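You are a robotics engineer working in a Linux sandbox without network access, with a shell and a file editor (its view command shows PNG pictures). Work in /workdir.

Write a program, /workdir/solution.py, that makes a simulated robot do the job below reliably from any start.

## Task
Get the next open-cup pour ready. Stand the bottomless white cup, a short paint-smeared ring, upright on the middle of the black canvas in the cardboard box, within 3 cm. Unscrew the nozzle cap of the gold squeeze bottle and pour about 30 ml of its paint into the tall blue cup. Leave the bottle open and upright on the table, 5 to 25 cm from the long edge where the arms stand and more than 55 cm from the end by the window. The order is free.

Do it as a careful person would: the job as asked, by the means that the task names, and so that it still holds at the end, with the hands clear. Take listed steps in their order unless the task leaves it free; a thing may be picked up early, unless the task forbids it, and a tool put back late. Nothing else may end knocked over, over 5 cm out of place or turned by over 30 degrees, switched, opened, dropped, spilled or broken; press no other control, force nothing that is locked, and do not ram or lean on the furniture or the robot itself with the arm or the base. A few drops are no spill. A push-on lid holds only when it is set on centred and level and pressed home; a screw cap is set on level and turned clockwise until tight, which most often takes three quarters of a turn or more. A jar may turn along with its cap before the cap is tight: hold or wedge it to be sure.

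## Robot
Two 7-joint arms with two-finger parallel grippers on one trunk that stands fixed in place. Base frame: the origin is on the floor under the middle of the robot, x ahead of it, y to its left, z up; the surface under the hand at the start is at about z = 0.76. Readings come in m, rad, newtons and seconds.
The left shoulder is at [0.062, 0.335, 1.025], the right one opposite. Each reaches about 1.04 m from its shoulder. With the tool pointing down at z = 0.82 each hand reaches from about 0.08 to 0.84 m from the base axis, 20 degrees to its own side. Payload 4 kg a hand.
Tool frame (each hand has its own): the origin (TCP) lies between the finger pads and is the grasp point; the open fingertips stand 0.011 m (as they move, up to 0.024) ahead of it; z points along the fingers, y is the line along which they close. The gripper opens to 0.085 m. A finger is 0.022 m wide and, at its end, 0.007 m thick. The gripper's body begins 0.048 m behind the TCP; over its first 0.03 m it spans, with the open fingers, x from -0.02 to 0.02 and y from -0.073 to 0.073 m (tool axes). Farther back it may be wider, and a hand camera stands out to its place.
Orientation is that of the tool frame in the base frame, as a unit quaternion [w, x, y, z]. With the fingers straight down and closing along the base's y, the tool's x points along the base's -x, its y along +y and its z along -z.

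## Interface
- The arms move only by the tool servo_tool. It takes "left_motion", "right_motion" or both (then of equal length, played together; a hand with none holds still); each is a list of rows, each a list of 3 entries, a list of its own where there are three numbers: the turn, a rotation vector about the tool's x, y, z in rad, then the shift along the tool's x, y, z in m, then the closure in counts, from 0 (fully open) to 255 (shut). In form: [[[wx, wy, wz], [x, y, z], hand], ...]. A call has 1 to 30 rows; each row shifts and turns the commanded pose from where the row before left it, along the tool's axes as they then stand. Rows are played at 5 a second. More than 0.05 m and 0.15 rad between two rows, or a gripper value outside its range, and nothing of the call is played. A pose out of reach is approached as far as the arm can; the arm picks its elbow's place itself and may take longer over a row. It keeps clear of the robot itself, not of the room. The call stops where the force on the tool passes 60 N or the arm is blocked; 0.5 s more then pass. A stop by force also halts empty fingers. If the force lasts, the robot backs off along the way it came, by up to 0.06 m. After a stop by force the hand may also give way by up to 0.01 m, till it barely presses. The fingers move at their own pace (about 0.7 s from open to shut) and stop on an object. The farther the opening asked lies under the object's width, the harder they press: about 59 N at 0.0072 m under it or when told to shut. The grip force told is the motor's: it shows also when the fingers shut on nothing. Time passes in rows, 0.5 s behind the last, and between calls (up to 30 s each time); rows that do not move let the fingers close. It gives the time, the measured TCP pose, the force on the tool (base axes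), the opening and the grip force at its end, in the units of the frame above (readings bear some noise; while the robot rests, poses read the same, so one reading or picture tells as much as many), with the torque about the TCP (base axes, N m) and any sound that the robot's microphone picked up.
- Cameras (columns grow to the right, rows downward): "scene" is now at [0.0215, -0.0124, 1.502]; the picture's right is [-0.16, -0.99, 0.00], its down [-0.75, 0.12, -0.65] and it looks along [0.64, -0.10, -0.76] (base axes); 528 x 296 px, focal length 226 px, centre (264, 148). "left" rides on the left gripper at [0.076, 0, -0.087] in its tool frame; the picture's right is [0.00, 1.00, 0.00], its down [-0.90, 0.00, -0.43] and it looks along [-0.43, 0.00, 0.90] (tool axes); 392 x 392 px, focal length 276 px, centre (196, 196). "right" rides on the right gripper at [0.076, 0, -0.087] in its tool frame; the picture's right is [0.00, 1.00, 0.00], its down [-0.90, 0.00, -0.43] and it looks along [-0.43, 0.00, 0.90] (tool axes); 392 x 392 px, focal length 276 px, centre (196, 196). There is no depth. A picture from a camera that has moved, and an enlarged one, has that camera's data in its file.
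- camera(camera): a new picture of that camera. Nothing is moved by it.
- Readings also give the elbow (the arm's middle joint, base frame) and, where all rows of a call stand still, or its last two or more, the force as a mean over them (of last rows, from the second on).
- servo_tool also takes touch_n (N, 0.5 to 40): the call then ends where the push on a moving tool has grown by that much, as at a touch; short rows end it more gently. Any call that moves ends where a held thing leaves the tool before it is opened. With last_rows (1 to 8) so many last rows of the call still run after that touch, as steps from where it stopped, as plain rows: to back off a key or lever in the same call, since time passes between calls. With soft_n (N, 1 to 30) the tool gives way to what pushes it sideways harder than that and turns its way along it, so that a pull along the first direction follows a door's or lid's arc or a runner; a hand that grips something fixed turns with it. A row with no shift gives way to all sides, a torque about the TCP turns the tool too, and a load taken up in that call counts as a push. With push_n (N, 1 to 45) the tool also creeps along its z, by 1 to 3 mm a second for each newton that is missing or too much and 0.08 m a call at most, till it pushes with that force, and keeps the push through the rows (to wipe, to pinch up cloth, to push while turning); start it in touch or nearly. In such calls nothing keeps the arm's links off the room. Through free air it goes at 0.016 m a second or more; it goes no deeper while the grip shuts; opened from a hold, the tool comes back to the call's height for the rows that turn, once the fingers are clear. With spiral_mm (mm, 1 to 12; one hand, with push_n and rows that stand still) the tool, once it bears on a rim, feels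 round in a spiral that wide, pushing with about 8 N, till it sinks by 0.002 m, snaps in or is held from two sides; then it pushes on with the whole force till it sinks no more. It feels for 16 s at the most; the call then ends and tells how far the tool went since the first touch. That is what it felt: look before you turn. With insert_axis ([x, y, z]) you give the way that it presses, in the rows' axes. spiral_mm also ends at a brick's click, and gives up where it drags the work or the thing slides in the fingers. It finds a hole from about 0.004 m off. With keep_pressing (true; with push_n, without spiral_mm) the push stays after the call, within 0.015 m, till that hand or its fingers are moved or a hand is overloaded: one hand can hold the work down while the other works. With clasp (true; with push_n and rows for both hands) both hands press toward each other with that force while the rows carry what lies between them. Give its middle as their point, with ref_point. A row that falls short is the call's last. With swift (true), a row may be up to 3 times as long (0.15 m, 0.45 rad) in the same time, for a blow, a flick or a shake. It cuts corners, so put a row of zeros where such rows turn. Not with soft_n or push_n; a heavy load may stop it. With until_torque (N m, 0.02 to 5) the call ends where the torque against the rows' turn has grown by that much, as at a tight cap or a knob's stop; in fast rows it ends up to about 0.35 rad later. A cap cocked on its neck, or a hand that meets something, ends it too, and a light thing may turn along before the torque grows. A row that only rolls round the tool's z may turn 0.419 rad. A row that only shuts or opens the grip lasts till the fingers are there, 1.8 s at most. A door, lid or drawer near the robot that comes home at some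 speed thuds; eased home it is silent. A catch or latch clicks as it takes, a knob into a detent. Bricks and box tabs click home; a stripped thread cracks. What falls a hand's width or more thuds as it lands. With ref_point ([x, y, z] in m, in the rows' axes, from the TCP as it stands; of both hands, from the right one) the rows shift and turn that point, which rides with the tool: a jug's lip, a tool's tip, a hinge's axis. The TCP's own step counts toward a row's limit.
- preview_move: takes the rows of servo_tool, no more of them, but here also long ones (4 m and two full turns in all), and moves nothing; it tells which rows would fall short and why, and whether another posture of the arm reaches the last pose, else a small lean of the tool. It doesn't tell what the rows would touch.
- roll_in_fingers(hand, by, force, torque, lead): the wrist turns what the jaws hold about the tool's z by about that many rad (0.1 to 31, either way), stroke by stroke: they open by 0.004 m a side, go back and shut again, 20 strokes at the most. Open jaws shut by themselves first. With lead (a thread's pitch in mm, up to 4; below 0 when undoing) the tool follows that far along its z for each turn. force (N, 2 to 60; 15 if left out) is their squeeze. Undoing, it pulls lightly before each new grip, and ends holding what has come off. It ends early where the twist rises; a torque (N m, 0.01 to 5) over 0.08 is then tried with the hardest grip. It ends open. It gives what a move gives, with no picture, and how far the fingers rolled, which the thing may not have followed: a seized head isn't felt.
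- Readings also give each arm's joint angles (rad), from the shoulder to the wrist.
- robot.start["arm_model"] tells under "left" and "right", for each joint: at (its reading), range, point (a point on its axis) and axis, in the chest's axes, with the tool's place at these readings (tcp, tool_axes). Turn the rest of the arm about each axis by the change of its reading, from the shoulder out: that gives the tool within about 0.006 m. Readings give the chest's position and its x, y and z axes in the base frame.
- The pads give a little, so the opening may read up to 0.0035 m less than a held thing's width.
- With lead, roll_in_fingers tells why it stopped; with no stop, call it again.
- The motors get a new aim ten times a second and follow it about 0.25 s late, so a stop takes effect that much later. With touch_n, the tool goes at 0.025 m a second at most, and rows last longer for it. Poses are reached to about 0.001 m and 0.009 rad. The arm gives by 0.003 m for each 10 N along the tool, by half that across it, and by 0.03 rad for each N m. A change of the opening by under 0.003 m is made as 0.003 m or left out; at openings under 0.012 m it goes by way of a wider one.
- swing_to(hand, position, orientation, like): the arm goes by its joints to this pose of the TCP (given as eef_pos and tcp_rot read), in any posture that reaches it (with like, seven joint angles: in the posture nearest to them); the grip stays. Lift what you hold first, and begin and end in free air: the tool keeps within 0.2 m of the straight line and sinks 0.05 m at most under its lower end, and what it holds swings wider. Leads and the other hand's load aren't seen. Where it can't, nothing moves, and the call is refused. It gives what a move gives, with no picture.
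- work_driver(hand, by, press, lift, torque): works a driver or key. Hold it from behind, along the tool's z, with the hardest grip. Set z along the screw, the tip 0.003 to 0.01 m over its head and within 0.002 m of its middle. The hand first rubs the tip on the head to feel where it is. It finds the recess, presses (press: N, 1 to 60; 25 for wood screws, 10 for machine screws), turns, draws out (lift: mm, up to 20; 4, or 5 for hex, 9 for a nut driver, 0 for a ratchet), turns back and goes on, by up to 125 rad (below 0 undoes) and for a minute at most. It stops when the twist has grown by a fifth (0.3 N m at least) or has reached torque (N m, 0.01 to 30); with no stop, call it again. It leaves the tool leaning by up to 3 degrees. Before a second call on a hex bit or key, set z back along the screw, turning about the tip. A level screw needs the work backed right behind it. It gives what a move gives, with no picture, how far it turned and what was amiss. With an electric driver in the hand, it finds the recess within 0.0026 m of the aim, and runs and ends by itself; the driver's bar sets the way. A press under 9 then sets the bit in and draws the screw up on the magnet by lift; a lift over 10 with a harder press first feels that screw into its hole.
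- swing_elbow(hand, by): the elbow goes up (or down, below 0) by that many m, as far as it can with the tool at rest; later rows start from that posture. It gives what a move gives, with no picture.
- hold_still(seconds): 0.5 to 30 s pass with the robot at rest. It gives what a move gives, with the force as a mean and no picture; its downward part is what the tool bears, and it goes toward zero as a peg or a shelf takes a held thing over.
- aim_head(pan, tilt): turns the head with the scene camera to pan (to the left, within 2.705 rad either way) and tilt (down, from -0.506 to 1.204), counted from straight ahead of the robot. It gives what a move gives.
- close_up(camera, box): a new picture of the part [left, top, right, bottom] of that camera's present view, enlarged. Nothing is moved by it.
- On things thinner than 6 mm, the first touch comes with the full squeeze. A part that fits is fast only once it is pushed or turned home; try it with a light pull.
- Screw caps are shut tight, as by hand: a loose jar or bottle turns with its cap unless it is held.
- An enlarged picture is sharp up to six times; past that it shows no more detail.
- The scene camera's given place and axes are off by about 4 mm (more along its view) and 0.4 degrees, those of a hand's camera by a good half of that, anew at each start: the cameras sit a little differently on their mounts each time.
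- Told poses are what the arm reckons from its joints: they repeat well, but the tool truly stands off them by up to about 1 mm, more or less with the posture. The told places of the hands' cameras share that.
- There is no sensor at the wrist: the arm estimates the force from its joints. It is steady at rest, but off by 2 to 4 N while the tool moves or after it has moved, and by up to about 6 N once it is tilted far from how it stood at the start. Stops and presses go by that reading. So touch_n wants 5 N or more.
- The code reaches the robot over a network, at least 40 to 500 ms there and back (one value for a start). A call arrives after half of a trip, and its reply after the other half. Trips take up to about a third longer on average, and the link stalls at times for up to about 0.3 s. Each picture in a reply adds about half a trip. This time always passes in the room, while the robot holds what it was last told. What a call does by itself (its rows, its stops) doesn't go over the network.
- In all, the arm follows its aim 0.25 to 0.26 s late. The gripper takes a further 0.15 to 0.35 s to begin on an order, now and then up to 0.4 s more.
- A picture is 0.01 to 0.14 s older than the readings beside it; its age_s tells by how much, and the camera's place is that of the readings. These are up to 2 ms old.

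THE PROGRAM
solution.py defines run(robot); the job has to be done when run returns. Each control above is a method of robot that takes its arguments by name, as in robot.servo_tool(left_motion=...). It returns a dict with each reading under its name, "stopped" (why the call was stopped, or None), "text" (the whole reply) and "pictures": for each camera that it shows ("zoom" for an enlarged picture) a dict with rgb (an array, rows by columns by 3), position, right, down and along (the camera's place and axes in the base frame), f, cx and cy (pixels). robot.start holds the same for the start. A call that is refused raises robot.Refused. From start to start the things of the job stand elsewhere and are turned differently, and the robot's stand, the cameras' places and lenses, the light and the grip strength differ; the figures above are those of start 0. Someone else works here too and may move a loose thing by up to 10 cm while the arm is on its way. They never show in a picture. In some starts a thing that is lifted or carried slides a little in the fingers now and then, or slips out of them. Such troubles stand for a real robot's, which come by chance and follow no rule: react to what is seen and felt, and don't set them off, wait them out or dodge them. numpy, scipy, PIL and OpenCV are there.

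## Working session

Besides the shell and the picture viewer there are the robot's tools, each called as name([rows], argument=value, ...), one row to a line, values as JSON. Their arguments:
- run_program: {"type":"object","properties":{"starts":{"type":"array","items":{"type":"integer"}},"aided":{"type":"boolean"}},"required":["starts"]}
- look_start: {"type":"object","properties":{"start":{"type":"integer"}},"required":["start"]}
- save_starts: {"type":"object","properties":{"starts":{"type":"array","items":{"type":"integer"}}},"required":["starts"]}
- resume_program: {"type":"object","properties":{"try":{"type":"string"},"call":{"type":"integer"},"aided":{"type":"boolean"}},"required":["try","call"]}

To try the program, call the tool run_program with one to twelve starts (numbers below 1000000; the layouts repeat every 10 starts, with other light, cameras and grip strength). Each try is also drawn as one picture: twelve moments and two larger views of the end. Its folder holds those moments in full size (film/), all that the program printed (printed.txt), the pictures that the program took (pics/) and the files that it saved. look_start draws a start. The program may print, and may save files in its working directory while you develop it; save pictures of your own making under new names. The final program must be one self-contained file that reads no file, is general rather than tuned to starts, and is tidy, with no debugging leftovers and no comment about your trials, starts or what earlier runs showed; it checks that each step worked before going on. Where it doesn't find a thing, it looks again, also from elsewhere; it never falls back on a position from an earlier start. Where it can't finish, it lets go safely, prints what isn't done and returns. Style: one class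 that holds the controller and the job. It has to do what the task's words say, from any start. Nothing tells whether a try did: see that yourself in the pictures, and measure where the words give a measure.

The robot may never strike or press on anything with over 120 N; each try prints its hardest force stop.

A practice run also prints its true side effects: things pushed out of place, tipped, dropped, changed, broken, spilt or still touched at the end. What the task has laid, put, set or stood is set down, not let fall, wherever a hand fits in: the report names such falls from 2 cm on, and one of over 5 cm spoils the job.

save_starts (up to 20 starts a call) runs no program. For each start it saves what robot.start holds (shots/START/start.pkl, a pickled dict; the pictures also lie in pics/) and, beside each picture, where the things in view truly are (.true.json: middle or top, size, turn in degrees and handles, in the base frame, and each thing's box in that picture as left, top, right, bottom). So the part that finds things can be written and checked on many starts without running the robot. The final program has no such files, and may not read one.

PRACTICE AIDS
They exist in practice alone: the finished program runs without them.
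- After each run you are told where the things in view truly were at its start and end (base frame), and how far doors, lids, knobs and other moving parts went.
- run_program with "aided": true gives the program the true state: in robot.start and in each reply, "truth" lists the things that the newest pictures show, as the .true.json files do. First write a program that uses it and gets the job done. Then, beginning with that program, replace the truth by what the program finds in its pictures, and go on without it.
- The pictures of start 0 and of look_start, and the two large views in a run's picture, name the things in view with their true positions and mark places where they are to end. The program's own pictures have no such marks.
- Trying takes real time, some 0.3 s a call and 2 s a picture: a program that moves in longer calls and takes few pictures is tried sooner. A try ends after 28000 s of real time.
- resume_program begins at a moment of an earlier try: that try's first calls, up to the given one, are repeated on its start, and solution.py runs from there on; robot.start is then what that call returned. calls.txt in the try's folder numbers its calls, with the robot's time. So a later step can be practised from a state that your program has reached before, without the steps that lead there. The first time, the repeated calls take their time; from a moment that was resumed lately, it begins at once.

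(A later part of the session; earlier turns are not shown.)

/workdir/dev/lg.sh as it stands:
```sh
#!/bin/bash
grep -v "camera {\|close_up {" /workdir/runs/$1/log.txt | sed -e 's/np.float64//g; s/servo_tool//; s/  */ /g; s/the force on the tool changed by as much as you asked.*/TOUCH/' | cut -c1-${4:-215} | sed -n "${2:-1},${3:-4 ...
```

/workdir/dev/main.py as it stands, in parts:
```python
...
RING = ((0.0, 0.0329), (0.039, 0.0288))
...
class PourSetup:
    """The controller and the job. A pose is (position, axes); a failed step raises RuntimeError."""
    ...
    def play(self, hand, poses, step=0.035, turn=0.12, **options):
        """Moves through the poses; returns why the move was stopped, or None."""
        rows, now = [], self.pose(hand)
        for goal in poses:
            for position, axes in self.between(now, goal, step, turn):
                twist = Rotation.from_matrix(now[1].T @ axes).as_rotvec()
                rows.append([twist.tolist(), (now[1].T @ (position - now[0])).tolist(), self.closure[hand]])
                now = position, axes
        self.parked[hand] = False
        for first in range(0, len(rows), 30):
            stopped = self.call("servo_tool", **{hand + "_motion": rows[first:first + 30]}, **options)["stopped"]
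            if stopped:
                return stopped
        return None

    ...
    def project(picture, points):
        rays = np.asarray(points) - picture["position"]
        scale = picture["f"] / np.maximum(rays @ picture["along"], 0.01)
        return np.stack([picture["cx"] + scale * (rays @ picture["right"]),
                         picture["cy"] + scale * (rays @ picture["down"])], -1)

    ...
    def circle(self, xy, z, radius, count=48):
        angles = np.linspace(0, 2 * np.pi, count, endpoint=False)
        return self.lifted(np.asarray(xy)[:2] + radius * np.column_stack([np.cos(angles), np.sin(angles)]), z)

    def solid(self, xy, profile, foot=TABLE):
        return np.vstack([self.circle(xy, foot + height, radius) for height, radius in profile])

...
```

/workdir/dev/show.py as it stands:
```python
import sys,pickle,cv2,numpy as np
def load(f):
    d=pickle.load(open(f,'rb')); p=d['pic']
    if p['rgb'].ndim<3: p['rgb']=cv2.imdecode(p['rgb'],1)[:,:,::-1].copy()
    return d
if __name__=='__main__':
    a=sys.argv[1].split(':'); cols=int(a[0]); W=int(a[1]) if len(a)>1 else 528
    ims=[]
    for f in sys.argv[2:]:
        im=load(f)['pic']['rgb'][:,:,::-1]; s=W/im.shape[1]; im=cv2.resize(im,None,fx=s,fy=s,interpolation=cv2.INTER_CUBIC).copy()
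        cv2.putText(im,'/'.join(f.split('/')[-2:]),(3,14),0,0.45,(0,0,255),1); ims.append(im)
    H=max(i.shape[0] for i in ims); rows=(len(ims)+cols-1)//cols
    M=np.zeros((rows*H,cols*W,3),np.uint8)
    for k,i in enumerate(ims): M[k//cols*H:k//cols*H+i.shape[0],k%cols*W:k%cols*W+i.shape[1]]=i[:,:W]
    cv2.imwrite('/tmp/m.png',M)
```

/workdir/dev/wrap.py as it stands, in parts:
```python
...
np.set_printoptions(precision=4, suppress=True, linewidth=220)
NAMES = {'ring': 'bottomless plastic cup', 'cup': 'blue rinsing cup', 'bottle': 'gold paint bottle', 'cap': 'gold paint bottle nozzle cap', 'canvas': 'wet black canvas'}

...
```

```bash
cd /workdir/dev; for s in 30 31 32 34 35 37 38 39; do echo == $s; grep -n "MOVED bottomless\|take>grip\|pick_ring>move\|lift_clear>move\|place_ring>swing\|place_ring>move\|set_down" ../runs/012_start$s/log.txt | sed -e 's/q \[[^]]*\]//; s/servo_tool//; s/  */ /g; s/bottomless plastic cup//' | cut -c1-170 | sed -n '3,22p'; done
```

```text
== 30
35:22 39.3 take_ring>take>grip left [0.3852, 0.3255, 0.7852] el 1.3032 F [-3.1, 0.6, 2.6] op 0.0567 4.0 
36: MOVED  [0.386, 0.327, 0.779] -> [0.386, 0.328, 0.844] tilt 0
37:23 41.1 place_ring>pick_ring>move left [0.3854, 0.3257, 0.8498] el 1.3681 F [-2.2, -0.1, -0.3] op 0.0567 4.2 
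38: MOVED  [0.386, 0.328, 0.844] -> [0.385, 0.327, 1.096] tilt 0
39:24 43.4 place_ring>pick_ring>move left [0.3844, 0.3259, 1.1008] el 1.446 F [-1.6, -0.6, 1.1] op 0.0567 4.3 
40: MOVED  [0.385, 0.327, 1.096] -> [0.385, 0.327, 1.114] tilt 1
41:25 44.2 place_ring>lift_clear>move left [0.3845, 0.3258, 1.1196] el 1.4462 F [-2.1, -1.7, 0.6] op 0.0567 4.3 
43: MOVED  [0.385, 0.327, 1.114] -> [0.686, 0.32, 1.29] tilt 43
44:27 48.5 place_ring>swing>swing swing_to left [0.6823, 0.3181, 1.2932] el 1.4429 F [-3.3, -1.8, -0.1] op 0.0567 4.9 
46: MOVED  [0.686, 0.32, 1.29] -> [0.716, 0.287, 1.234] tilt 29
48: MOVED  [0.716, 0.287, 1.234] -> [0.644, 0.143, 1.116] tilt 0
52: MOVED  [0.643, 0.143, 1.116] -> [0.801, 0.086, 0.995] tilt 0
53:32 56.7 place_ring>move left [0.8014, 0.0854, 0.9999] el 1.3481 F [-3.6, -1.1, 0.5] op 0.0567 4.8 
54: MOVED  [0.801, 0.086, 0.995] -> [0.915, 0.048, 0.889] tilt 0
55:33 59.0 place_ring>move left [0.9152, 0.0472, 0.8942] el 1.2119 F [-1.6, 0.9, 0.0] op 0.0567 5.1 
56: MOVED  [0.915, 0.048, 0.889] -> [0.915, 0.049, 0.866] tilt 0
57:34 61.0 place_ring>set_down left [0.9153, 0.048, 0.87] el 1.2009 F [0.4, -1.3, 2.9] op 0.0564 5.3 
59:36 64.4 place_ring>move left [0.8681, 0.0631, 0.9182] el 1.27 F [-3.2, -0.1, 0.9] op 0.0853 0.0 
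60:37 66.1 place_ring>move left [0.8018, 0.0851, 0.9996] el 1.3471 F [-3.5, -0.3, 0.5] op 0.0853 0.0 
63:39 68.4 place_ring>move left [0.6309, 0.1428, 1.1201] el 1.4379 F [-2.1, -0.6, -0.9] op 0.0853 0.1 
== 31
36:22 47.5 place_ring>pick_ring>move left [0.4306, 0.079, 0.831] el 1.3462 F [2.4, -2.4, 0.7] op 0.0853 0.1 
41:26 55.0 take_ring>take>grip left [0.4397, 0.0283, 0.7858] el 1.3019 F [1.3, -1.2, 2.2] op 0.0649 0.9 
46: MOVED  [0.44, 0.026, 0.779] -> [0.432, 0.017, 0.779] tilt 0
47:30 57.6 park>lift_clear>move left [0.4397, 0.0274, 0.9368] el 1.4062 F [-0.3, -1.3, 1.5] op 0.0552 0.1 stopped in row 5 (left hand): the held thing left the tool; the 
73:47 71.5 park>lift_clear>move left [0.4396, 0.0271, 1.1207] el 1.442 F [3.1, 0.0, -1.8] op 0.0752 0.0 
100:63 91.0 place_ring>pick_ring>move left [0.4131, 0.1101, 0.865] el 1.375 F [1.6, -0.4, -0.1] op 0.0853 0.1 
103:65 92.5 place_ring>pick_ring>move left [0.4212, 0.0683, 0.8311] el 1.3459 F [2.2, -0.3, 0.6] op 0.0853 0.1 
108: MOVED  [0.432, 0.017, 0.779] -> [0.43, 0.015, 0.78] tilt 0
109:69 99.5 take_ring>take>grip left [0.4287, 0.0159, 0.7854] el 1.3029 F [2.4, 0.4, 0.8] op 0.0512 26.4 
115:74 104.7 park>lift_clear>move left [0.4296, 0.0146, 1.1204] el 1.4431 F [0.2, -0.4, -1.3] op 0.0752 0.0 
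127:81 116.6 place_ring>pick_ring>move left [0.412, 0.0949, 0.8651] el 1.376 F [1.8, -3.1, 2.2] op 0.0853 0.1 
134:86 120.4 park>lift_clear>move left [0.4114, 0.0942, 1.1201] el 1.4452 F [0.5, -1.1, 0.4] op 0.0853 0.0 
152:98 136.3 take_bottle>take>grip right [0.4473, -0.4522, 0.834] el 1.108 F [-3.2, 1.1, 0.8] op 0.0504 56.9 
169:106 147.8 bring_bottle_into_reach>stand_bottle>set_down right [0.3934, -0.2293, 0.8344] el 1.1441 F [-1.9, 0.8, 3.2] op 0.05 54.9 stopped in row 10 (right hand): the 
175:111 155.8 take_bottle>take>grip right [0.3937, -0.2292, 0.8352] el 1.145 F [-2.8, 1.4, 2.3] op 0.05 57.0 
193:122 211.4 put_aside>set_down>move left [0.3743, 0.1209, 0.818] el 1.3891 F [0.6, -1.9, 0.7] op 0.0363 55.5 
195:123 214.4 open_bottle>put_aside>set_down left [0.3737, 0.1192, 0.7838] el 1.3711 F [-1.0, -0.3, 1.3] op 0.0363 55.4 stopped in row 11 (left hand): the force on the to
205:129 220.6 pour>lift_clear>move left [0.3735, 0.1203, 1.1201] el 1.441 F [-0.7, -1.5, 1.9] op 0.0601 0.1 
236:146 250.5 park>lift_clear>move left [0.3265, -0.0127, 1.1195] el 1.4442 F [0.9, -0.5, 1.5] op 0.0601 0.0 
247:153 272.0 stand_bottle>set_down>move right [0.4237, -0.2594, 0.8665] el 1.174 F [-1.3, 0.6, 1.7] op 0.0496 56.4 
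== 32
35:22 40.3 take_ring>take>grip left [0.4665, 0.4207, 0.7852] el 1.3058 F [1.1, 1.1, -1.1] op 0.0568 6.7 
36: MOVED  [0.468, 0.42, 0.779] -> [0.468, 0.42, 0.844] tilt 0
37:23 42.0 place_ring>pick_ring>move left [0.4662, 0.4207, 0.8497] el 1.3671 F [1.2, -0.1, -1.9] op 0.0568 5.9 
38: MOVED  [0.468, 0.42, 0.844] -> [0.468, 0.42, 1.095] tilt 0
39:24 44.4 place_ring>pick_ring>move left [0.4659, 0.4203, 1.1011] el 1.4449 F [0.8, 1.7, -1.2] op 0.0568 6.3 
40: MOVED  [0.468, 0.42, 1.095] -> [0.468, 0.42, 1.113] tilt 0
41:25 45.1 place_ring>lift_clear>move left [0.4663, 0.4201, 1.1192] el 1.446 F [0.9, 0.9, -1.5] op 0.0568 5.9 
43: MOVED  [0.468, 0.42, 1.113] -> [0.701, 0.364, 1.267] tilt 35
44:27 49.5 place_ring>swing>swing swing_to left [0.6968, 0.3629, 1.2711] el 1.4421 F [0.5, 0.8, -0.5] op 0.0568 6.1 
46: MOVED  [0.701, 0.364, 1.267] -> [0.719, 0.28, 1.214] tilt 23
48: MOVED  [0.719, 0.28, 1.214] -> [0.642, 0.107, 1.114] tilt 0
52: MOVED  [0.642, 0.107, 1.114] -> [0.708, 0.08, 1.067] tilt 1
53:32 56.3 place_ring>move left [0.7078, 0.0796, 1.0752] el 1.4069 F [0.1, 0.8, -0.5] op 0.0563 3.9 stopped in row 4 (left hand): the held thing left the tool; the comman
58: MOVED  [0.707, 0.08, 1.067] -> [0.707, 0.08, 1.113] tilt 1
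59:36 57.6 place_ring>lift_clear>move left [0.7075, 0.0796, 1.1203] el 1.4129 F [1.1, 0.5, -1.2] op 0.0563 4.8 
60: MOVED  [0.707, 0.08, 1.113] -> [0.635, 0.108, 1.113] tilt 1
61:37 59.0 place_ring>swing swing_to left [0.6356, 0.1075, 1.1205] el 1.435 F [0.4, 0.0, -1.9] op 0.0563 4.1 
64: MOVED  [0.635, 0.108, 1.113] -> [0.801, 0.04, 0.99] tilt 1
65:39 61.4 place_ring>move left [0.8009, 0.0398, 0.9981] el 1.338 F [0.5, -0.1, -1.2] op 0.0563 4.4 
66: MOVED  [0.801, 0.04, 0.99] -> [0.913, -0.003, 0.887] tilt 1
== 34
31:19 58.9 place_ring>pick_ring>move left [0.496, 0.1542, 0.8246] el 1.317 F [-1.1, -0.1, -0.9] op 0.0853 0.2 
36:23 65.9 take_ring>take>grip left [0.5528, 0.1636, 0.7847] el 1.275 F [0.7, 1.2, -0.9] op 0.0567 4.4 
37: MOVED  [0.555, 0.164, 0.78] -> [0.554, 0.164, 0.844] tilt 0
38:24 68.0 place_ring>pick_ring>move left [0.5517, 0.1639, 0.8495] el 1.338 F [-0.4, 0.6, -1.5] op 0.0567 4.4 
39: MOVED  [0.554, 0.164, 0.844] -> [0.555, 0.165, 1.095] tilt 1
40:25 70.5 place_ring>pick_ring>move left [0.5529, 0.1646, 1.1] el 1.442 F [-0.2, 0.7, -0.5] op 0.0567 4.9 
41: MOVED  [0.555, 0.165, 1.095] -> [0.555, 0.164, 1.115] tilt 1
42:26 71.6 place_ring>lift_clear>move left [0.5527, 0.1644, 1.1202] el 1.4439 F [-0.3, 1.1, -0.7] op 0.0567 4.7 
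44: MOVED  [0.555, 0.164, 1.115] -> [0.663, 0.055, 1.208] tilt 20
45:28 76.2 place_ring>swing>swing swing_to left [0.6599, 0.0568, 1.2116] el 1.437 F [0.2, 0.6, -0.1] op 0.0567 4.3 
46: MOVED  [0.663, 0.055, 1.208] -> [0.686, 0.096, 1.115] tilt 0
47:29 80.9 place_ring>swing>swing swing_to left [0.6838, 0.0969, 1.12] el 1.4259 F [0.6, 0.9, 0.7] op 0.0567 4.7 
50: MOVED  [0.685, 0.096, 1.115] -> [0.85, 0.042, 0.995] tilt 0
51:31 84.1 place_ring>move left [0.8484, 0.0432, 1.0002] el 1.3161 F [0.9, 0.2, -1.0] op 0.0567 4.2 
52: MOVED  [0.85, 0.042, 0.995] -> [0.963, 0.0, 0.89] tilt 0
53:32 86.6 place_ring>move left [0.9615, 0.0007, 0.8951] el 1.151 F [0.4, 0.7, 0.6] op 0.0567 4.7 
54: MOVED  [0.963, 0.0, 0.89] -> [0.963, 0.001, 0.868] tilt 0
55:33 89.2 place_ring>set_down left [0.9616, 0.0025, 0.8727] el 1.1409 F [-0.3, -0.2, 2.0] op 0.0567 5.7 stopped in row 7 (left hand): the force on the tool changed by as
57:35 92.9 place_ring>move left [0.9145, 0.019, 0.9201] el 1.2271 F [1.0, 0.2, 0.3] op 0.0853 0.1 
58:36 94.7 place_ring>move left [0.8487, 0.0424, 1.0002] el 1.3159 F [1.1, -0.2, -0.8] op 0.0853 0.0 
== 35
31:19 42.7 place_ring>pick_ring>move left [0.2976, 0.3161, 0.8318] el 1.344 F [1.6, -1.5, 5.9] op 0.0853 0.0 
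38:24 45.8 park>lift_clear>move left [0.2988, 0.3157, 1.1204] el 1.4421 F [0.6, -2.8, 4.8] op 0.0853 0.1 
50:31 52.8 place_ring>pick_ring>move left [0.3111, 0.3553, 0.8654] el 1.358 F [-0.4, -1.8, 5.4] op 0.0853 0.2 
53:33 53.9 place_ring>pick_ring>move left [0.2978, 0.3172, 0.8318] el 1.3439 F [1.3, -0.5, 5.7] op 0.0853 0.0 
60:38 57.0 park>lift_clear>move left [0.2958, 0.3159, 1.1201] el 1.4419 F [0.5, -2.6, 4.1] op 0.0853 0.0 
72:45 63.8 place_ring>pick_ring>move left [0.3119, 0.3554, 0.8654] el 1.3579 F [1.2, -2.4, 5.2] op 0.0853 0.0 
75:47 65.0 place_ring>pick_ring>move left [0.2987, 0.3165, 0.8316] el 1.3451 F [1.3, -2.5, 5.5] op 0.0853 0.0 
82:52 68.2 park>lift_clear>move left [0.2981, 0.3166, 1.121] el 1.442 F [0.8, -2.5, 4.2] op 0.0853 0.0 
94:59 75.2 place_ring>pick_ring>move left [0.3113, 0.3563, 0.8656] el 1.3591 F [-0.1, -3.1, 4.6] op 0.0853 0.0 
97:61 76.4 place_ring>pick_ring>move left [0.298, 0.3164, 0.8313] el 1.3449 F [1.2, -2.2, 5.7] op 0.0853 0.0 
104:66 79.4 park>lift_clear>move left [0.2983, 0.3163, 1.1205] el 1.442 F [0.2, -2.4, 3.2] op 0.0853 0.1 
123:78 91.9 take_bottle>take>grip right [0.4103, -0.4931, 0.835] el 1.109 F [3.8, -0.6, -1.7] op 0.0507 72.6 
140:86 103.1 bring_bottle_into_reach>stand_bottle>set_down right [0.3712, -0.2498, 0.8349] el 1.1329 F [3.7, -0.7, -0.1] op 0.0507 72.7 stopped in row 10 (right hand): th
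148:91 109.9 take_bottle>take>grip right [0.3682, -0.2473, 0.8358] el 1.1329 F [2.1, -3.2, 1.3] op 0.0507 72.3 
166:102 160.9 put_aside>set_down>move left [0.3618, 0.0396, 0.8177] el 1.3751 F [-0.1, -0.3, 0.9] op 0.0364 74.1 
168:103 163.8 open_bottle>put_aside>set_down left [0.3618, 0.0407, 0.7839] el 1.3581 F [0.4, 0.3, 0.1] op 0.0364 73.4 stopped in row 11 (left hand): the force on the tool
178:109 169.1 pour>lift_clear>move left [0.3618, 0.0401, 1.1198] el 1.432 F [-1.5, -1.7, 0.0] op 0.0601 0.1 
204:125 193.6 park>lift_clear>move left [0.3164, 0.0078, 1.1203] el 1.442 F [0.5, -1.9, 2.5] op 0.0601 0.0 
218:133 211.6 stand_bottle>set_down>move right [0.372, -0.22, 0.882] el 1.189 F [5.0, -1.4, -1.4] op 0.0497 70.7 
220:134 213.5 hold_bottle>stand_bottle>set_down right [0.3713, -0.2191, 0.8655] el 1.1719 F [4.4, -0.2, 0.1] op 0.0497 70.9 stopped in row 7 (right hand): the force on th
== 37
31:18 56.6 place_ring>pick_ring>move left [0.2937, 0.179, 0.832] el 1.3329 F [-3.2, 0.4, 0.1] op 0.0853 0.1 
32: MOVED  [0.353, 0.184, 0.779] -> [0.362, 0.175, 0.779] tilt 0
36: MOVED  [0.362, 0.175, 0.779] -> [0.369, 0.167, 0.779] tilt 0
40:23 60.5 park>lift_clear>move left [0.291, 0.179, 1.1201] el 1.4339 F [-2.8, 0.8, 0.3] op 0.0853 0.1 
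54:32 102.3 place_ring>pick_ring>move left [0.3225, 0.0945, 0.8646] el 1.3331 F [-2.6, 1.3, -0.7] op 0.0853 0.0 
57:34 103.8 place_ring>pick_ring>move left [0.3434, 0.1228, 0.8312] el 1.3209 F [-2.2, 0.4, 0.6] op 0.0853 0.1 
62:38 110.1 take_ring>take>grip left [0.3685, 0.1685, 0.785] el 1.2939 F [-3.7, 0.4, 0.7] op 0.0565 5.1 
63: MOVED  [0.369, 0.169, 0.779] -> [0.369, 0.169, 0.844] tilt 0
64:39 112.0 place_ring>pick_ring>move left [0.3696, 0.1681, 0.8495] el 1.3421 F [-1.8, 1.0, -0.4] op 0.0565 4.5 
65: MOVED  [0.369, 0.169, 0.844] -> [0.369, 0.168, 1.095] tilt 0
66:40 114.4 place_ring>pick_ring>move left [0.3689, 0.1673, 1.101] el 1.4282 F [-3.3, 0.3, 0.0] op 0.0565 4.5 
67: MOVED  [0.369, 0.168, 1.095] -> [0.369, 0.169, 1.114] tilt 0
68:41 115.3 place_ring>lift_clear>move left [0.369, 0.1679, 1.1198] el 1.4299 F [-3.0, 0.6, -0.9] op 0.0565 4.5 
70: MOVED  [0.369, 0.169, 1.114] -> [0.668, 0.057, 1.302] tilt 49
71:43 120.2 place_ring>swing>swing swing_to left [0.6645, 0.0586, 1.306] el 1.4351 F [0.5, 0.4, -2.2] op 0.0565 4.3 
73: MOVED  [0.668, 0.057, 1.302] -> [0.666, 0.021, 1.25] tilt 33
75: MOVED  [0.666, 0.021, 1.25] -> [0.625, 0.144, 1.114] tilt 0
79: MOVED  [0.626, 0.145, 1.114] -> [0.798, 0.087, 0.996] tilt 0
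80:48 130.3 place_ring>move left [0.7983, 0.0866, 1.0014] el 1.35 F [-0.8, -0.4, -1.8] op 0.0565 4.3 
81: MOVED  [0.798, 0.087, 0.996] -> [0.912, 0.05, 0.887] tilt 0
== 38
35:22 47.5 take_ring>take>grip left [0.4083, 0.3045, 0.7847] el 1.301 F [0.8, -0.6, 1.7] op 0.0565 4.5 
36: MOVED  [0.407, 0.308, 0.779] -> [0.407, 0.308, 0.845] tilt 0
37:23 49.4 place_ring>pick_ring>move left [0.4083, 0.3044, 0.8497] el 1.3649 F [1.6, -0.2, -0.7] op 0.0565 4.3 
38: MOVED  [0.407, 0.308, 0.845] -> [0.407, 0.308, 1.096] tilt 0
39:24 51.9 place_ring>pick_ring>move left [0.4081, 0.3043, 1.101] el 1.4449 F [0.5, -0.8, -0.1] op 0.0565 4.7 
40: MOVED  [0.407, 0.308, 1.096] -> [0.407, 0.308, 1.115] tilt 0
41:25 52.8 place_ring>lift_clear>move left [0.4083, 0.305, 1.1194] el 1.4461 F [0.7, -0.3, -0.5] op 0.0565 4.6 
43: MOVED  [0.407, 0.308, 1.115] -> [0.661, 0.266, 1.28] tilt 40
44:27 57.6 place_ring>swing>swing swing_to left [0.6599, 0.2629, 1.2846] el 1.445 F [1.4, -3.4, -0.5] op 0.0565 4.7 
46: MOVED  [0.661, 0.266, 1.28] -> [0.673, 0.234, 1.226] tilt 27
48: MOVED  [0.673, 0.234, 1.226] -> [0.581, 0.115, 1.115] tilt 0
52: MOVED  [0.581, 0.115, 1.115] -> [0.733, 0.068, 0.996] tilt 0
53:32 66.5 place_ring>move left [0.7357, 0.0665, 1.0002] el 1.3771 F [1.1, -2.0, 0.1] op 0.0565 4.1 
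54: MOVED  [0.733, 0.068, 0.996] -> [0.847, 0.024, 0.89] tilt 0
55:33 68.7 place_ring>move left [0.8491, 0.0227, 0.8943] el 1.263 F [-0.4, -1.1, 0.3] op 0.0565 4.6 
56: MOVED  [0.847, 0.024, 0.89] -> [0.845, 0.025, 0.868] tilt 0
57:34 70.9 place_ring>set_down left [0.8475, 0.0231, 0.8717] el 1.253 F [0.4, -1.2, 5.0] op 0.0565 4.8 
59:36 74.1 place_ring>move left [0.7998, 0.0408, 0.9206] el 1.3109 F [1.1, -1.3, 0.4] op 0.0853 0.0 
60:37 75.8 place_ring>move left [0.7371, 0.0664, 1.0005] el 1.3761 F [2.2, -2.7, -0.2] op 0.0853 0.0 
63:39 78.4 place_ring>move left [0.568, 0.133, 1.1203] el 1.4452 F [1.9, -2.1, 0.7] op 0.0853 0.1 
== 39
31:19 51.6 place_ring>pick_ring>move left [0.417, 0.1489, 0.8315] el 1.3489 F [-1.5, 0.1, -1.1] op 0.0852 0.1 
36:23 57.3 take_ring>take>grip left [0.464, 0.1674, 0.7841] el 1.305 F [-1.0, -1.0, 1.8] op 0.0564 5.2 
37: MOVED  [0.463, 0.167, 0.78] -> [0.462, 0.167, 0.845] tilt 0
38:24 59.1 place_ring>pick_ring>move left [0.4635, 0.167, 0.85] el 1.3661 F [-2.1, -0.8, -0.6] op 0.0564 6.0 
39: MOVED  [0.462, 0.167, 0.845] -> [0.462, 0.167, 1.095] tilt 1
40:25 61.4 place_ring>pick_ring>move left [0.4633, 0.1675, 1.0998] el 1.4451 F [-1.1, -0.1, -0.4] op 0.0564 5.0 
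41: MOVED  [0.462, 0.167, 1.095] -> [0.462, 0.167, 1.116] tilt 1
42:26 62.2 place_ring>lift_clear>move left [0.463, 0.1675, 1.1204] el 1.4449 F [-1.5, -1.1, -0.8] op 0.0564 5.4 
44: MOVED  [0.462, 0.167, 1.116] -> [0.608, 0.062, 1.26] tilt 34
45:28 66.5 place_ring>swing>swing swing_to left [0.6066, 0.0636, 1.2644] el 1.4453 F [-2.6, -0.6, -0.5] op 0.0564 5.2 
47: MOVED  [0.608, 0.062, 1.26] -> [0.601, 0.055, 1.208] tilt 23
49: MOVED  [0.601, 0.055, 1.208] -> [0.583, 0.156, 1.115] tilt 0
53: MOVED  [0.583, 0.156, 1.115] -> [0.757, 0.087, 0.997] tilt 0
54:33 73.6 place_ring>move left [0.7576, 0.0871, 1.0015] el 1.3712 F [-2.8, -0.5, -1.2] op 0.0564 5.7 
55: MOVED  [0.757, 0.087, 0.997] -> [0.87, 0.048, 0.891] tilt 1
56:34 76.0 place_ring>move left [0.8703, 0.0479, 0.8954] el 1.2539 F [-1.7, 0.3, 0.1] op 0.0564 5.4 
57: MOVED  [0.87, 0.048, 0.891] -> [0.87, 0.047, 0.868] tilt 0
58:35 78.4 place_ring>set_down left [0.8708, 0.0473, 0.8709] el 1.242 F [-0.5, 0.1, 1.3] op 0.0568 6.1 stopped in row 7 (left hand): the force on the tool changed by as m
60:37 81.3 place_ring>move left [0.8226, 0.0645, 0.9196] el 1.3019 F [-1.1, 0.4, -1.4] op 0.0852 0.1 
61:38 82.8 place_ring>move left [0.756, 0.0882, 0.9995] el 1.371 F [0.0, -0.9, 0.1] op 0.0852 0.1 
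```

```bash
cd /workdir/dev; sed -n '178,250p' ../runs/012_start35/log.txt | grep -v "camera {\|close_up {" | sed -e 's/q \[[^]]*\]//; s/servo_tool//; s/  */ /g' | cut -c1-260; echo; grep -h "seat" ../runs/01[12]_start*/log.txt | awk '{print $3,$4}' | sort | uniq -c | sort -k1nr | head -30
```

```text
109 169.1 pour>lift_clear>move left [0.3618, 0.0401, 1.1198] el 1.432 F [-1.5, -1.7, 0.0] op 0.0601 0.1 
110 179.1 pour>swing swing_to left [0.311, 0.0096, 1.135] el 1.44 F [1.0, -2.0, 4.1] op 0.0601 0.1 
 spot cup [ 0.3604 -0.1119] [0.79] err [ 1.3773 -1.9177] true [ 0.359 -0.11 0.815]
112 180.9 pour>carry_bottle>move right [0.3684, -0.2473, 0.8647] el 1.165 F [4.4, -0.7, -2.7] op 0.0499 71.5 
 MOVED gold paint bottle [0.368, -0.247, 0.84] -> [0.368, -0.247, 0.943] tilt 1
113 182.7 pour>carry_bottle>move right [0.3676, -0.2474, 0.9671] el 1.274 F [4.0, -1.0, -4.3] op 0.0499 72.1 
 MOVED gold paint bottle [0.368, -0.247, 0.943] -> [0.241, -0.146, 0.942] tilt 1
114 184.7 pour>carry_bottle>move right [0.2409, -0.1462, 0.9666] el 1.2691 F [4.0, -1.4, -2.3] op 0.0497 71.9 
 seat [ 0.178 0.028 -0.003 0.4983 0.4394] False
116 186.0 pour>move left [0.3166, 0.0086, 1.0357] el 1.4449 F [0.4, -1.9, 3.7] op 0.0601 0.1 
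 spot cup [ 0.3599 -0.1109] [0.84] err [ 0.8892 -0.8851] true [ 0.359 -0.11 0.815]
 MOVED gold paint bottle [0.241, -0.146, 0.942] -> [0.246, -0.148, 0.975] tilt 1
118 187.0 pour>move right [0.246, -0.1483, 0.9994] el 1.304 F [4.5, -0.3, -0.8] op 0.0497 71.8 
 MOVED gold paint bottle [0.246, -0.148, 0.975] -> [0.29, -0.133, 0.925] tilt 50
119 189.4 pour>tilt_to>move right [0.3077, -0.1271, 0.9412] el 1.252 F [2.8, -0.7, -2.1] op 0.0497 72.0 
 seat [ 0.1811 0.02 -0.003 0.5367 0.486 ] False
 MOVED gold paint bottle [0.29, -0.133, 0.925] -> [0.246, -0.15, 0.968] tilt 1
121 191.8 pour>tilt_to>move right [0.2464, -0.1499, 0.9921] el 1.2969 F [4.0, -0.9, -2.1] op 0.0497 71.7 
TROUBLE the bottle has slid in the fingers
125 193.6 park>lift_clear>move left [0.3164, 0.0078, 1.1203] el 1.442 F [0.5, -1.9, 2.5] op 0.0601 0.0 
126 205.1 park>swing swing_to left [0.3805, 0.4603, 1.15] el 1.423 F [1.7, -2.5, 4.6] op 0.0601 0.0 
 seat [ 0.1884 0.027 -0.004 0.4911 0.4501] False
 spot cup [ 0.3543 -0.1097] [0.95] err [-4.6834 0.2699] true [ 0.359 -0.11 0.815]
129 207.2 stand_bottle>carry_bottle>move right [0.2466, -0.1497, 0.9919] el 1.2962 F [4.2, -0.7, -1.8] op 0.0497 71.4 
 MOVED gold paint bottle [0.246, -0.149, 0.968] -> [0.246, -0.149, 0.951] tilt 1
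130 208.0 stand_bottle>carry_bottle>move right [0.2461, -0.1497, 0.9753] el 1.2789 F [3.5, -0.9, -2.2] op 0.0497 72.1 
 MOVED gold paint bottle [0.246, -0.149, 0.951] -> [0.372, -0.224, 0.949] tilt 2
131 209.8 stand_bottle>carry_bottle>move right [0.3718, -0.2199, 0.9749] el 1.279 F [3.2, -1.6, -1.2] op 0.0497 71.6 
 seat [ 0.1836 0.02 -0.014 0.5141 0.4436] False
 MOVED gold paint bottle [0.372, -0.225, 0.949] -> [0.372, -0.225, 0.857] tilt 3
133 211.6 stand_bottle>set_down>move right [0.372, -0.22, 0.882] el 1.189 F [5.0, -1.4, -1.4] op 0.0497 70.7 
 MOVED gold paint bottle [0.372, -0.225, 0.857] -> [0.371, -0.224, 0.84] tilt 3
134 213.5 hold_bottle>stand_bottle>set_down right [0.3713, -0.2191, 0.8655] el 1.1719 F [4.4, -0.2, 0.1] op 0.0497 70.9 stopped in row 7 (right hand): the force on the tool changed by as much as was asked; the commanded pose now lies on the row's line, as far 
135 214.6 hold_bottle>stand_bottle>set_down right [0.3712, -0.2194, 0.8655] el 1.1721 F [4.2, -0.3, 0.1] op 0.0497 70.6 stopped in row 3 (right hand): the force on the tool changed by as much as was asked; the commanded pose now lies on the row's line, as far 
 MOVED gold paint bottle [0.371, -0.224, 0.84] -> [0.371, -0.22, 0.839] tilt 0
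136 216.0 leave_standing>release>grip right [0.3712, -0.2194, 0.8655] el 1.1719 F [4.2, -0.2, -0.2] op 0.0749 0.0 
137 217.6 regrip>leave_standing>move right [0.3716, -0.2796, 0.8346] el 1.1461 F [3.0, -1.8, -0.1] op 0.0749 0.1 
 spot bottle [ 0.369 -0.2207] [0.78] err [-1.9956 -0.6554] true [ 0.371 -0.22 0.839]
139 219.7 regrip>take_bottle>move right [0.3691, -0.2202, 0.8352] el 1.141 F [3.3, -1.5, -1.6] op 0.0749 0.0 
140 221.6 take_bottle>take>grip right [0.3689, -0.2207, 0.8354] el 1.1411 F [4.2, -0.8, -0.3] op 0.0499 71.8 
 seat [0.2094 0. 0.009 0.4308 0.3455] False
 spot cup [ 0.3547 -0.11 ] [0.94] err [-4.3438 -0.0184] true [ 0.359 -0.11 0.815]
 pour plan (110, 1, 110)
143 232.6 pour>swing swing_to left [0.3112, 0.0102, 1.1354] el 1.4401 F [0.6, -2.3, 2.5] op 0.0601 0.1 
 spot cup [ 0.3606 -0.1126] [0.97] err [ 1.5907 -2.6497] true [ 0.359 -0.11 0.815]
 MOVED gold paint bottle [0.369, -0.22, 0.839] -> [0.369, -0.22, 0.869] tilt 0
145 233.9 pour>carry_bottle>move right [0.3692, -0.2208, 0.8651] el 1.1719 F [4.3, -1.4, -2.9] op 0.0499 72.6 
 MOVED gold paint bottle [0.369, -0.22, 0.869] -> [0.369, -0.22, 0.976] tilt 0
146 235.7 pour>carry_bottle>move right [0.3689, -0.221, 0.972] el 1.2761 F [3.6, -2.1, -2.7] op 0.0499 71.8 
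 MOVED gold paint bottle [0.369, -0.22, 0.976] -> [0.245, -0.158, 0.976] tilt 0
147 237.5 pour>carry_bottle>move right [0.2452, -0.1592, 0.9722] el 1.2771 F [5.0, -1.9, -1.0] op 0.0499 71.4 
 seat [0.22 0. 0.005 0.4185 0.3897] False
149 238.8 pour>move left [0.3169, 0.0064, 1.0349] el 1.4449 F [-0.7, -1.2, 4.0] op 0.0601 0.0 
 spot cup [ 0.3597 -0.1111] [0.79] err [ 0.7252 -1.1184] true [ 0.359 -0.11 0.815]
 MOVED gold paint bottle [0.245, -0.159, 0.976] -> [0.248, -0.155, 0.976] tilt 0
151 239.8 pour>move right [0.2488, -0.1563, 0.9719] el 1.2761 F [4.7, -2.0, -0.7] op 0.0499 71.8 
 MOVED gold paint bottle [0.248, -0.155, 0.976] -> [0.291, -0.14, 0.925] tilt 50

     87 check_seat>look>picture camera
      2 0.001 0.001
      2 0.001 0.002
      1 0. 0.003
      1 0. 0.005
      1 0. 0.006
      1 0. 0.009
      1 0.001 0.003
      1 0.001 0.005
      1 0.001 0.006
      1 0.002 0.006
      1 0.003 0.004
      1 0.003 0.007
      1 0.1614 -0.005
      1 0.1735 -0.006
      1 0.1736 0.009
      1 0.1739 -0.005
      1 0.178 0.028
      1 0.1788 0.026
      1 0.1811 0.02
      1 0.1836 0.02
      1 0.1847 -0.006
      1 0.1852 -0.005
      1 0.1858 -0.004
      1 0.1866 -0.004
      1 0.1874 -0.005
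      1 0.1884 0.027
      1 0.1898 -0.005
      1 0.1898 0.001
      1 0.1899 -0.005
```

```bash
cd /workdir/dev; for r in ../runs/01[12]_start*; do echo $r; grep "seat" $r/log.txt | grep -v camera | sed -e 's/[][]//g' | awk '{printf "%s/%s ", $3*1000,$4*1000}'; echo; done; grep -h "left the tool" ../runs/0*/log.txt | sed -e 's/.*stopped/stopped/' | sort | uniq -c
```

```text
../runs/011_start21

../runs/011_start24

../runs/011_start26

../runs/011_start27

../runs/012_start30
-5/-6 -5/-6 -5/-6 -8/-6 -6/-8 -6/-7 -6/-7 
../runs/012_start31
1/2 0/3 1/2 1/1 1/1 3/4 1/3 7/0 5/-2 
../runs/012_start32
-3/9 -4/8 -4/8 22/-5 9/-7 24/-6 26/-2 -3/6 -2/4 
../runs/012_start33
-5/1 -5/0 -5/0 -4/-1 -4/-3 -4/-1 -2/-2 
../runs/012_start34
-5/-1 -4/-3 -4/-3 -4/-3 -4/-3 -3/-4 -3/-1 -4/-4 -4/-5 
../runs/012_start35
-6/-5 -6/-7 -5/-5 -5/-6 -5/-5 28/-3 20/-3 27/-4 20/-14 0/9 0/5 -5/-7 0/6 -6/-10 
../runs/012_start36
-2/0 -2/0 -2/0 -2/0 -2/4 -1/0 -2/0 
../runs/012_start37
-5/-6 -4/-5 -4/-5 2/6 1/5 3/7 1/6 
../runs/012_start38
-5/-2 -6/-4 -6/-5 32/-7 -5/-8 33/-7 -6/-8 2/-3 1/-4 
../runs/012_start39
-2/2 -1/0 -3/0 -3/0 -3/0 -2/-2 -3/0 -2/-2 -3/0 
      2 stopped (left hand): the held thing left the tool; the commanded pose is now the measured one 
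      1 stopped in row 1 (left hand): the held thing left the tool; the commanded pose is now the measured one 
      1 stopped in row 15 (left hand): the held thing left the tool; the commanded pose is now the measured one 
      1 stopped in row 4 (left hand): the held thing left the tool; the commanded pose is now the measured one 
      1 stopped in row 4 (left hand): the held thing left the tool; the commanded pose is now the measured one)
      1 stopped in row 5 (left hand): the held thing left the tool; the commanded pose is now the measured one 
```

```bash
cd /workdir/dev; for s in 32 38; do echo == $s; n=$(grep -n "pour plan" ../runs/012_start$s/log.txt | head -1 | cut -d: -f1); sed -n "$n,$((n+24))p" ../runs/012_start$s/log.txt | grep -v "camera {\|close_up {" | sed -e 's/q \[[^]]*\]//; s/servo_tool//; s/  */ /g' | cut -c1-200; done; for s in 31 34 37 39; do echo == $s; grep "MOVED gold paint bottle \[\|carry_bottle" ../runs/012_start$s/log.txt | sed -e 's/q \[[^]]*\]//; s/servo_tool//; s/  */ /g' | cut -c1-150 | head -14; done
```

```text
== 32
 pour plan (90, -1, 90)
77 151.2 pour>lift_clear>move left [0.4158, 0.2787, 1.1207] el 1.442 F [1.3, -0.9, 0.6] op 0.0599 0.0 
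78 163.2 pour>swing swing_to left [0.3231, 0.2475, 1.1353] el 1.4451 F [2.1, 0.6, 0.6] op 0.0599 0.0 
 spot cup [0.3209 0.1222] [0.9] err [-1.1133 2.1995] true [0.322 0.12 0.815]
 MOVED gold paint bottle [0.461, -0.101, 0.839] -> [0.461, -0.101, 0.844] tilt 1
80 164.7 pour>carry_bottle>move right [0.4593, -0.1013, 0.8647] el 1.1398 F [1.1, 1.4, -3.3] op 0.0501 58.5 
 MOVED gold paint bottle [0.461, -0.101, 0.844] -> [0.46, -0.101, 0.948] tilt 1
81 166.4 pour>carry_bottle>move right [0.4589, -0.1012, 0.9687] el 1.2461 F [-1.0, 1.3, -3.2] op 0.0501 57.0 
 MOVED gold paint bottle [0.46, -0.101, 0.948] -> [0.443, 0.113, 0.947] tilt 0
82 168.9 pour>carry_bottle>move right [0.442, 0.112, 0.9675] el 1.2098 F [-0.2, 1.8, -2.0] op 0.0501 58.3 
83 170.8 pour>carry_bottle>raise_elbow swing_elbow right [0.4423, 0.112, 0.9679] el 1.272 F [-0.3, 0.9, -3.7] op 0.0501 57.9 
 seat [ 0.2087 0.022 -0.005 0.4501 0.439 ] False
85 172.1 pour>move left [0.3198, 0.2498, 1.0347] el 1.446 F [1.5, 0.9, 1.9] op 0.0599 0.0 
 spot cup [0.3213 0.1224] [0.94] err [-0.6679 2.4132] true [0.322 0.12 0.815]
 MOVED gold paint bottle [0.444, 0.113, 0.947] -> [0.442, 0.128, 0.973] tilt 0
87 172.9 pour>move right [0.4405, 0.1271, 0.9942] el 1.2931 F [-0.6, 1.4, -2.9] op 0.0501 58.3 
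 MOVED gold paint bottle [0.442, 0.128, 0.973] -> [0.4, 0.127, 0.922] tilt 50
88 175.1 pour>tilt_to>move right [0.382, 0.1273, 0.9364] el 1.2499 F [0.9, 0.6, -1.4] op 0.0496 58.1 
 seat [ 0.1736 0.009 -0.007 -0.0389 0.4148] True
 empty (np.float64(0.7605542861632809), np.float32(0.19045022)) (array([ 0.1 , -0.76]), np.float64(44.41), 0.8, array([760.55, 29.61, 0.19]), 1.0)
== 38
 pour plan (120, 1, 120)
108 205.7 pour>lift_clear>move left [0.3653, 0.1199, 1.1192] el 1.4418 F [-0.5, 0.0, -0.6] op 0.0601 0.1 
109 214.9 pour>swing swing_to left [0.2492, 0.0919, 1.1352] el 1.404 F [1.2, -0.4, 0.4] op 0.0601 0.0 
 spot cup [ 0.3171 -0.0185] [0.99] err [ 2.1215 -2.4781] true [ 0.315 -0.016 0.815]
 MOVED gold paint bottle [0.354, -0.218, 0.839] -> [0.354, -0.218, 0.869] tilt 1
111 216.7 pour>carry_bottle>move right [0.3534, -0.2218, 0.8649] el 1.1371 F [0.9, 0.0, -0.8] op 0.05 62.6 
 MOVED gold paint bottle [0.354, -0.218, 0.869] -> [0.355, -0.218, 0.97] tilt 1
112 218.6 pour>carry_bottle>move right [0.3543, -0.2213, 0.9663] el 1.2458 F [-0.4, 0.1, -0.9] op 0.05 63.0 
 MOVED gold paint bottle [0.355, -0.218, 0.97] -> [0.205, -0.072, 0.97] tilt 1
113 221.1 pour>carry_bottle>move right [0.2071, -0.0747, 0.9659] el 1.22 F [2.1, -2.0, -0.9] op 0.05 63.0 
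114 223.0 pour>carry_bottle>raise_elbow swing_elbow right [0.2075, -0.0742, 0.966] el 1.2741 F [2.0, -1.5, -1.2] op 0.05 62.7 
 seat [ 0.2065 0.032 -0.007 0.4433 0.4195] False
116 224.7 pour>move left [0.2538, 0.0916, 1.0353] el 1.4171 F [1.0, -1.5, -0.1] op 0.0601 0.0 
 spot cup [ 0.3166 -0.0188] [1.0] err [ 1.5522 -2.7577] true [ 0.315 -0.016 0.815]
 MOVED gold paint bottle [0.206, -0.071, 0.97] -> [0.207, -0.069, 1.009] tilt 1
118 226.1 pour>move right [0.2089, -0.0721, 1.0049] el 1.3151 F [2.0, -0.2, -1.8] op 0.05 63.2 
 MOVED gold paint bottle [0.207, -0.069, 1.009] -> [0.269, -0.035, 0.945] tilt 50
119 228.5 pour>tilt_to>move right [0.2682, -0.0391, 0.943] el 1.2559 F [1.1, -0.5, -0.7] op 0.05 63.0 
 seat [ 0.1614 -0.005 -0.008 0.4801 0.4836] False
 empty (np.float64(0.7611044541932934), np.float32(0.19551857)) (array([-0.19, -0.19]), np.float64(44.93), 0.7, array([761.1 , 29.64, -0.07]), 1.0)
== 31
 MOVED gold paint bottle [0.447, -0.452, 0.839] -> [0.448, -0.452, 0.87] tilt 0
101 139.3 stand_bottle>carry_bottle>move right [0.4474, -0.452, 0.8654] el 1.1339 F [-3.6, 2.6, 0.0] op 0.0504 56.6 
102 140.2 stand_bottle>carry_bottle>move right [0.4475, -0.4519, 0.8649] el 1.1339 F [-3.7, 2.9, 0.0] op 0.0504 56.5 
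 MOVED gold paint bottle [0.448, -0.452, 0.87] -> [0.394, -0.23, 0.87] tilt 0
103 142.9 stand_bottle>carry_bottle>move right [0.3933, -0.2303, 0.8652] el 1.1301 F [-2.4, 3.1, 1.7] op 0.0504 56.8 
104 144.7 stand_bottle>carry_bottle>raise_elbow swing_elbow right [0.3932, -0.2305, 0.8655] el 1.1751 F [-3.6, 1.3, 0.7] op 0.0504 56.7 
 MOVED gold paint bottle [0.394, -0.23, 0.87] -> [0.394, -0.23, 0.839] tilt 0
 MOVED gold paint bottle [0.394, -0.229, 0.839] -> [0.394, -0.229, 0.869] tilt 0
132 232.0 pour>carry_bottle>move right [0.3936, -0.2287, 0.8652] el 1.1752 F [-2.0, 1.1, -1.1] op 0.05 56.3 
 MOVED gold paint bottle [0.394, -0.229, 0.869] -> [0.394, -0.229, 0.977] tilt 0
133 233.9 pour>carry_bottle>move right [0.3935, -0.2289, 0.9733] el 1.277 F [-2.5, 0.3, -0.3] op 0.05 56.7 
 MOVED gold paint bottle [0.394, -0.229, 0.977] -> [0.258, -0.175, 0.976] tilt 0
134 235.8 pour>carry_bottle>move right [0.2574, -0.1756, 0.9725] el 1.2811 F [-2.1, -0.5, -0.6] op 0.05 56.7 
 MOVED gold paint bottle [0.258, -0.175, 0.976] -> [0.258, -0.175, 0.979] tilt 0
== 34
 MOVED gold paint bottle [0.404, -0.318, 0.839] -> [0.404, -0.318, 0.869] tilt 0
54 124.8 stand_bottle>carry_bottle>move right [0.4053, -0.3122, 0.8649] el 1.1551 F [-1.6, -2.7, -8.1] op 0.0512 44.9 
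55 125.9 stand_bottle>carry_bottle>move right [0.4054, -0.312, 0.8653] el 1.1551 F [-1.6, -2.8, -8.0] op 0.0512 44.5 
 MOVED gold paint bottle [0.404, -0.318, 0.87] -> [0.448, -0.205, 0.868] tilt 0
56 127.8 stand_bottle>carry_bottle>move right [0.449, -0.199, 0.8639] el 1.1231 F [-1.1, -5.6, -7.0] op 0.0512 45.0 
57 129.8 stand_bottle>carry_bottle>raise_elbow swing_elbow right [0.4493, -0.1997, 0.8645] el 1.1721 F [-1.2, -4.3, -7.0] op 0.0512 44.9 
 MOVED gold paint bottle [0.448, -0.206, 0.869] -> [0.448, -0.206, 0.839] tilt 0
 MOVED gold paint bottle [0.447, -0.205, 0.839] -> [0.447, -0.206, 0.869] tilt 0
85 221.8 pour>carry_bottle>move right [0.4492, -0.1982, 0.8652] el 1.172 F [-2.5, -4.6, -8.2] op 0.0512 54.9 
 MOVED gold paint bottle [0.447, -0.206, 0.869] -> [0.447, -0.206, 0.971] tilt 0
86 223.9 pour>carry_bottle>move right [0.449, -0.1983, 0.9674] el 1.2762 F [-2.7, -3.8, -7.1] op 0.0512 54.1 
 MOVED gold paint bottle [0.447, -0.206, 0.971] -> [0.498, -0.031, 0.972] tilt 1
87 226.5 pour>carry_bottle>move right [0.4993, -0.023, 0.9687] el 1.2598 F [-1.6, -5.2, -6.4] op 0.0512 54.5 
 MOVED gold paint bottle [0.498, -0.031, 0.972] -> [0.499, -0.034, 0.973] tilt 1
== 37
 MOVED gold paint bottle [0.503, 0.001, 0.839] -> [0.506, 0.0, 0.839] tilt 0
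 MOVED gold paint bottle [0.506, 0.001, 0.839] -> [0.505, 0.0, 0.869] tilt 0
89 248.8 pour>carry_bottle>move right [0.5055, 0.0015, 0.8653] el 1.1219 F [-2.0, 0.5, -1.1] op 0.0495 39.8 
 MOVED gold paint bottle [0.505, 0.0, 0.869] -> [0.505, 0.001, 0.972] tilt 0
90 250.8 pour>carry_bottle>move right [0.5054, 0.0015, 0.9681] el 1.2311 F [-1.6, 0.7, -1.3] op 0.0495 40.0 
 MOVED gold paint bottle [0.505, 0.001, 0.972] -> [0.215, 0.345, 0.972] tilt 0
91 255.3 pour>carry_bottle>move right [0.2148, 0.3455, 0.9676] el 1.187 F [-0.8, -0.8, -2.1] op 0.0495 39.6 
92 257.6 pour>carry_bottle>raise_elbow swing_elbow right [0.2148, 0.3453, 0.9679] el 1.272 F [-1.9, -0.4, -0.9] op 0.0495 40.1 
 MOVED gold paint bottle [0.215, 0.344, 0.972] -> [0.21, 0.332, 0.978] tilt 0
 MOVED gold paint bottle [0.21, 0.332, 0.978] -> [0.258, 0.331, 0.926] tilt 50
 MOVED gold paint bottle [0.258, 0.331, 0.926] -> [0.252, 0.332, 0.924] tilt 60
 MOVED gold paint bottle [0.252, 0.332, 0.924] -> [0.212, 0.332, 0.978] tilt 0
107 279.2 stand_bottle>carry_bottle>move right [0.2123, 0.3326, 0.9735] el 1.2788 F [-1.9, -1.0, -1.3] op 0.0495 39.1 
108 280.1 stand_bottle>carry_bottle>move right [0.2125, 0.3325, 0.9745] el 1.2801 F [-1.9, 0.2, -1.9] op 0.0495 39.3 
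== 39
 MOVED gold paint bottle [0.331, -0.369, 0.839] -> [0.331, -0.369, 0.869] tilt 0
56 107.3 stand_bottle>carry_bottle>move right [0.331, -0.3683, 0.8648] el 1.1521 F [-1.1, 3.7, -2.8] op 0.0508 60.5 
57 108.0 stand_bottle>carry_bottle>move right [0.33, -0.3683, 0.8652] el 1.1531 F [-1.0, 3.9, -2.3] op 0.0508 59.9 
 MOVED gold paint bottle [0.33, -0.369, 0.869] -> [0.372, -0.251, 0.869] tilt 0
58 109.8 stand_bottle>carry_bottle>move right [0.3722, -0.2495, 0.8651] el 1.1132 F [-2.9, 3.1, 0.5] op 0.05 56.9 
59 111.5 stand_bottle>carry_bottle>raise_elbow swing_elbow right [0.3718, -0.2495, 0.8648] el 1.1658 F [-1.7, 4.0, -0.4] op 0.05 56.6 
 MOVED gold paint bottle [0.372, -0.251, 0.869] -> [0.373, -0.251, 0.839] tilt 0
 MOVED gold paint bottle [0.374, -0.251, 0.839] -> [0.374, -0.251, 0.87] tilt 0
87 194.4 pour>carry_bottle>move right [0.3741, -0.2483, 0.8656] el 1.1671 F [-3.2, 5.0, -0.9] op 0.0496 59.4 
 MOVED gold paint bottle [0.374, -0.251, 0.87] -> [0.374, -0.251, 0.973] tilt 0
88 196.2 pour>carry_bottle>move right [0.3743, -0.2487, 0.9683] el 1.2782 F [-1.3, 3.4, -1.3] op 0.0496 58.7 
 MOVED gold paint bottle [0.374, -0.251, 0.973] -> [0.337, -0.129, 0.974] tilt 0
89 198.1 pour>carry_bottle>move right [0.337, -0.1263, 0.9689] el 1.267 F [-2.4, 2.4, -0.5] op 0.0496 59.4 
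 MOVED gold paint bottle [0.34, -0.129, 0.975] -> [0.384, -0.13, 0.924] tilt 50
```

```bash
cd /workdir/dev; cat > ov.py <<'E'
import sys,cv2,numpy as np
from show import load
from main import *
class R: start=None
j=PourSetup(R)
ims=[]
for f in sys.argv[1:]:
    d=load(f); p=d['pic']; t=d['truth']['bottomless plastic cup']; c=np.array(t['centre']); foot=t['foot_top_z'][0]
    px=j.project(p,j.solid(c[:2],RING,foot)); m=(px.min(0)+px.max(0))/2; h=(px.max(0)-px.min(0)).max()*0.7
    s=380/(2*h); M=np.array([[s,0,-(m[0]-h-0.5)*s],[0,s,-(m[1]-h-0.5)*s]])
    im=cv2.warpAffine(p['rgb'][:,:,::-1].copy(),M,(380,380),flags=cv2.INTER_CUBIC)
    for q in px[::2]: cv2.circle(im,tuple(int(v) for v in (q-(m-h))*s),1,(0,0,255),-1)
    cv2.putText(im,f[-20:],(3,14),0,0.45,(0,255,255),1); ims.append(im)
while len(ims)%4: ims.append(ims[0]*0)
cv2.imwrite('/tmp/m.png',np.vstack([np.hstack(ims[i:i+4]) for i in range(0,len(ims),4)]))
E
R=../runs/012_start; python ov.py ${R}31/p021.pkl ${R}31/p023.pkl ${R}31/p050.pkl ${R}35/p018.pkl ${R}35/p020.pkl ${R}38/p048.pkl ${R}33/p019.pkl ${R}30/p038.pkl ${R}34/p037.pkl ${R}39/p039.pkl ${R}36/p011.pkl ${R}36/p012.pkl
```

```text
(no output)
```

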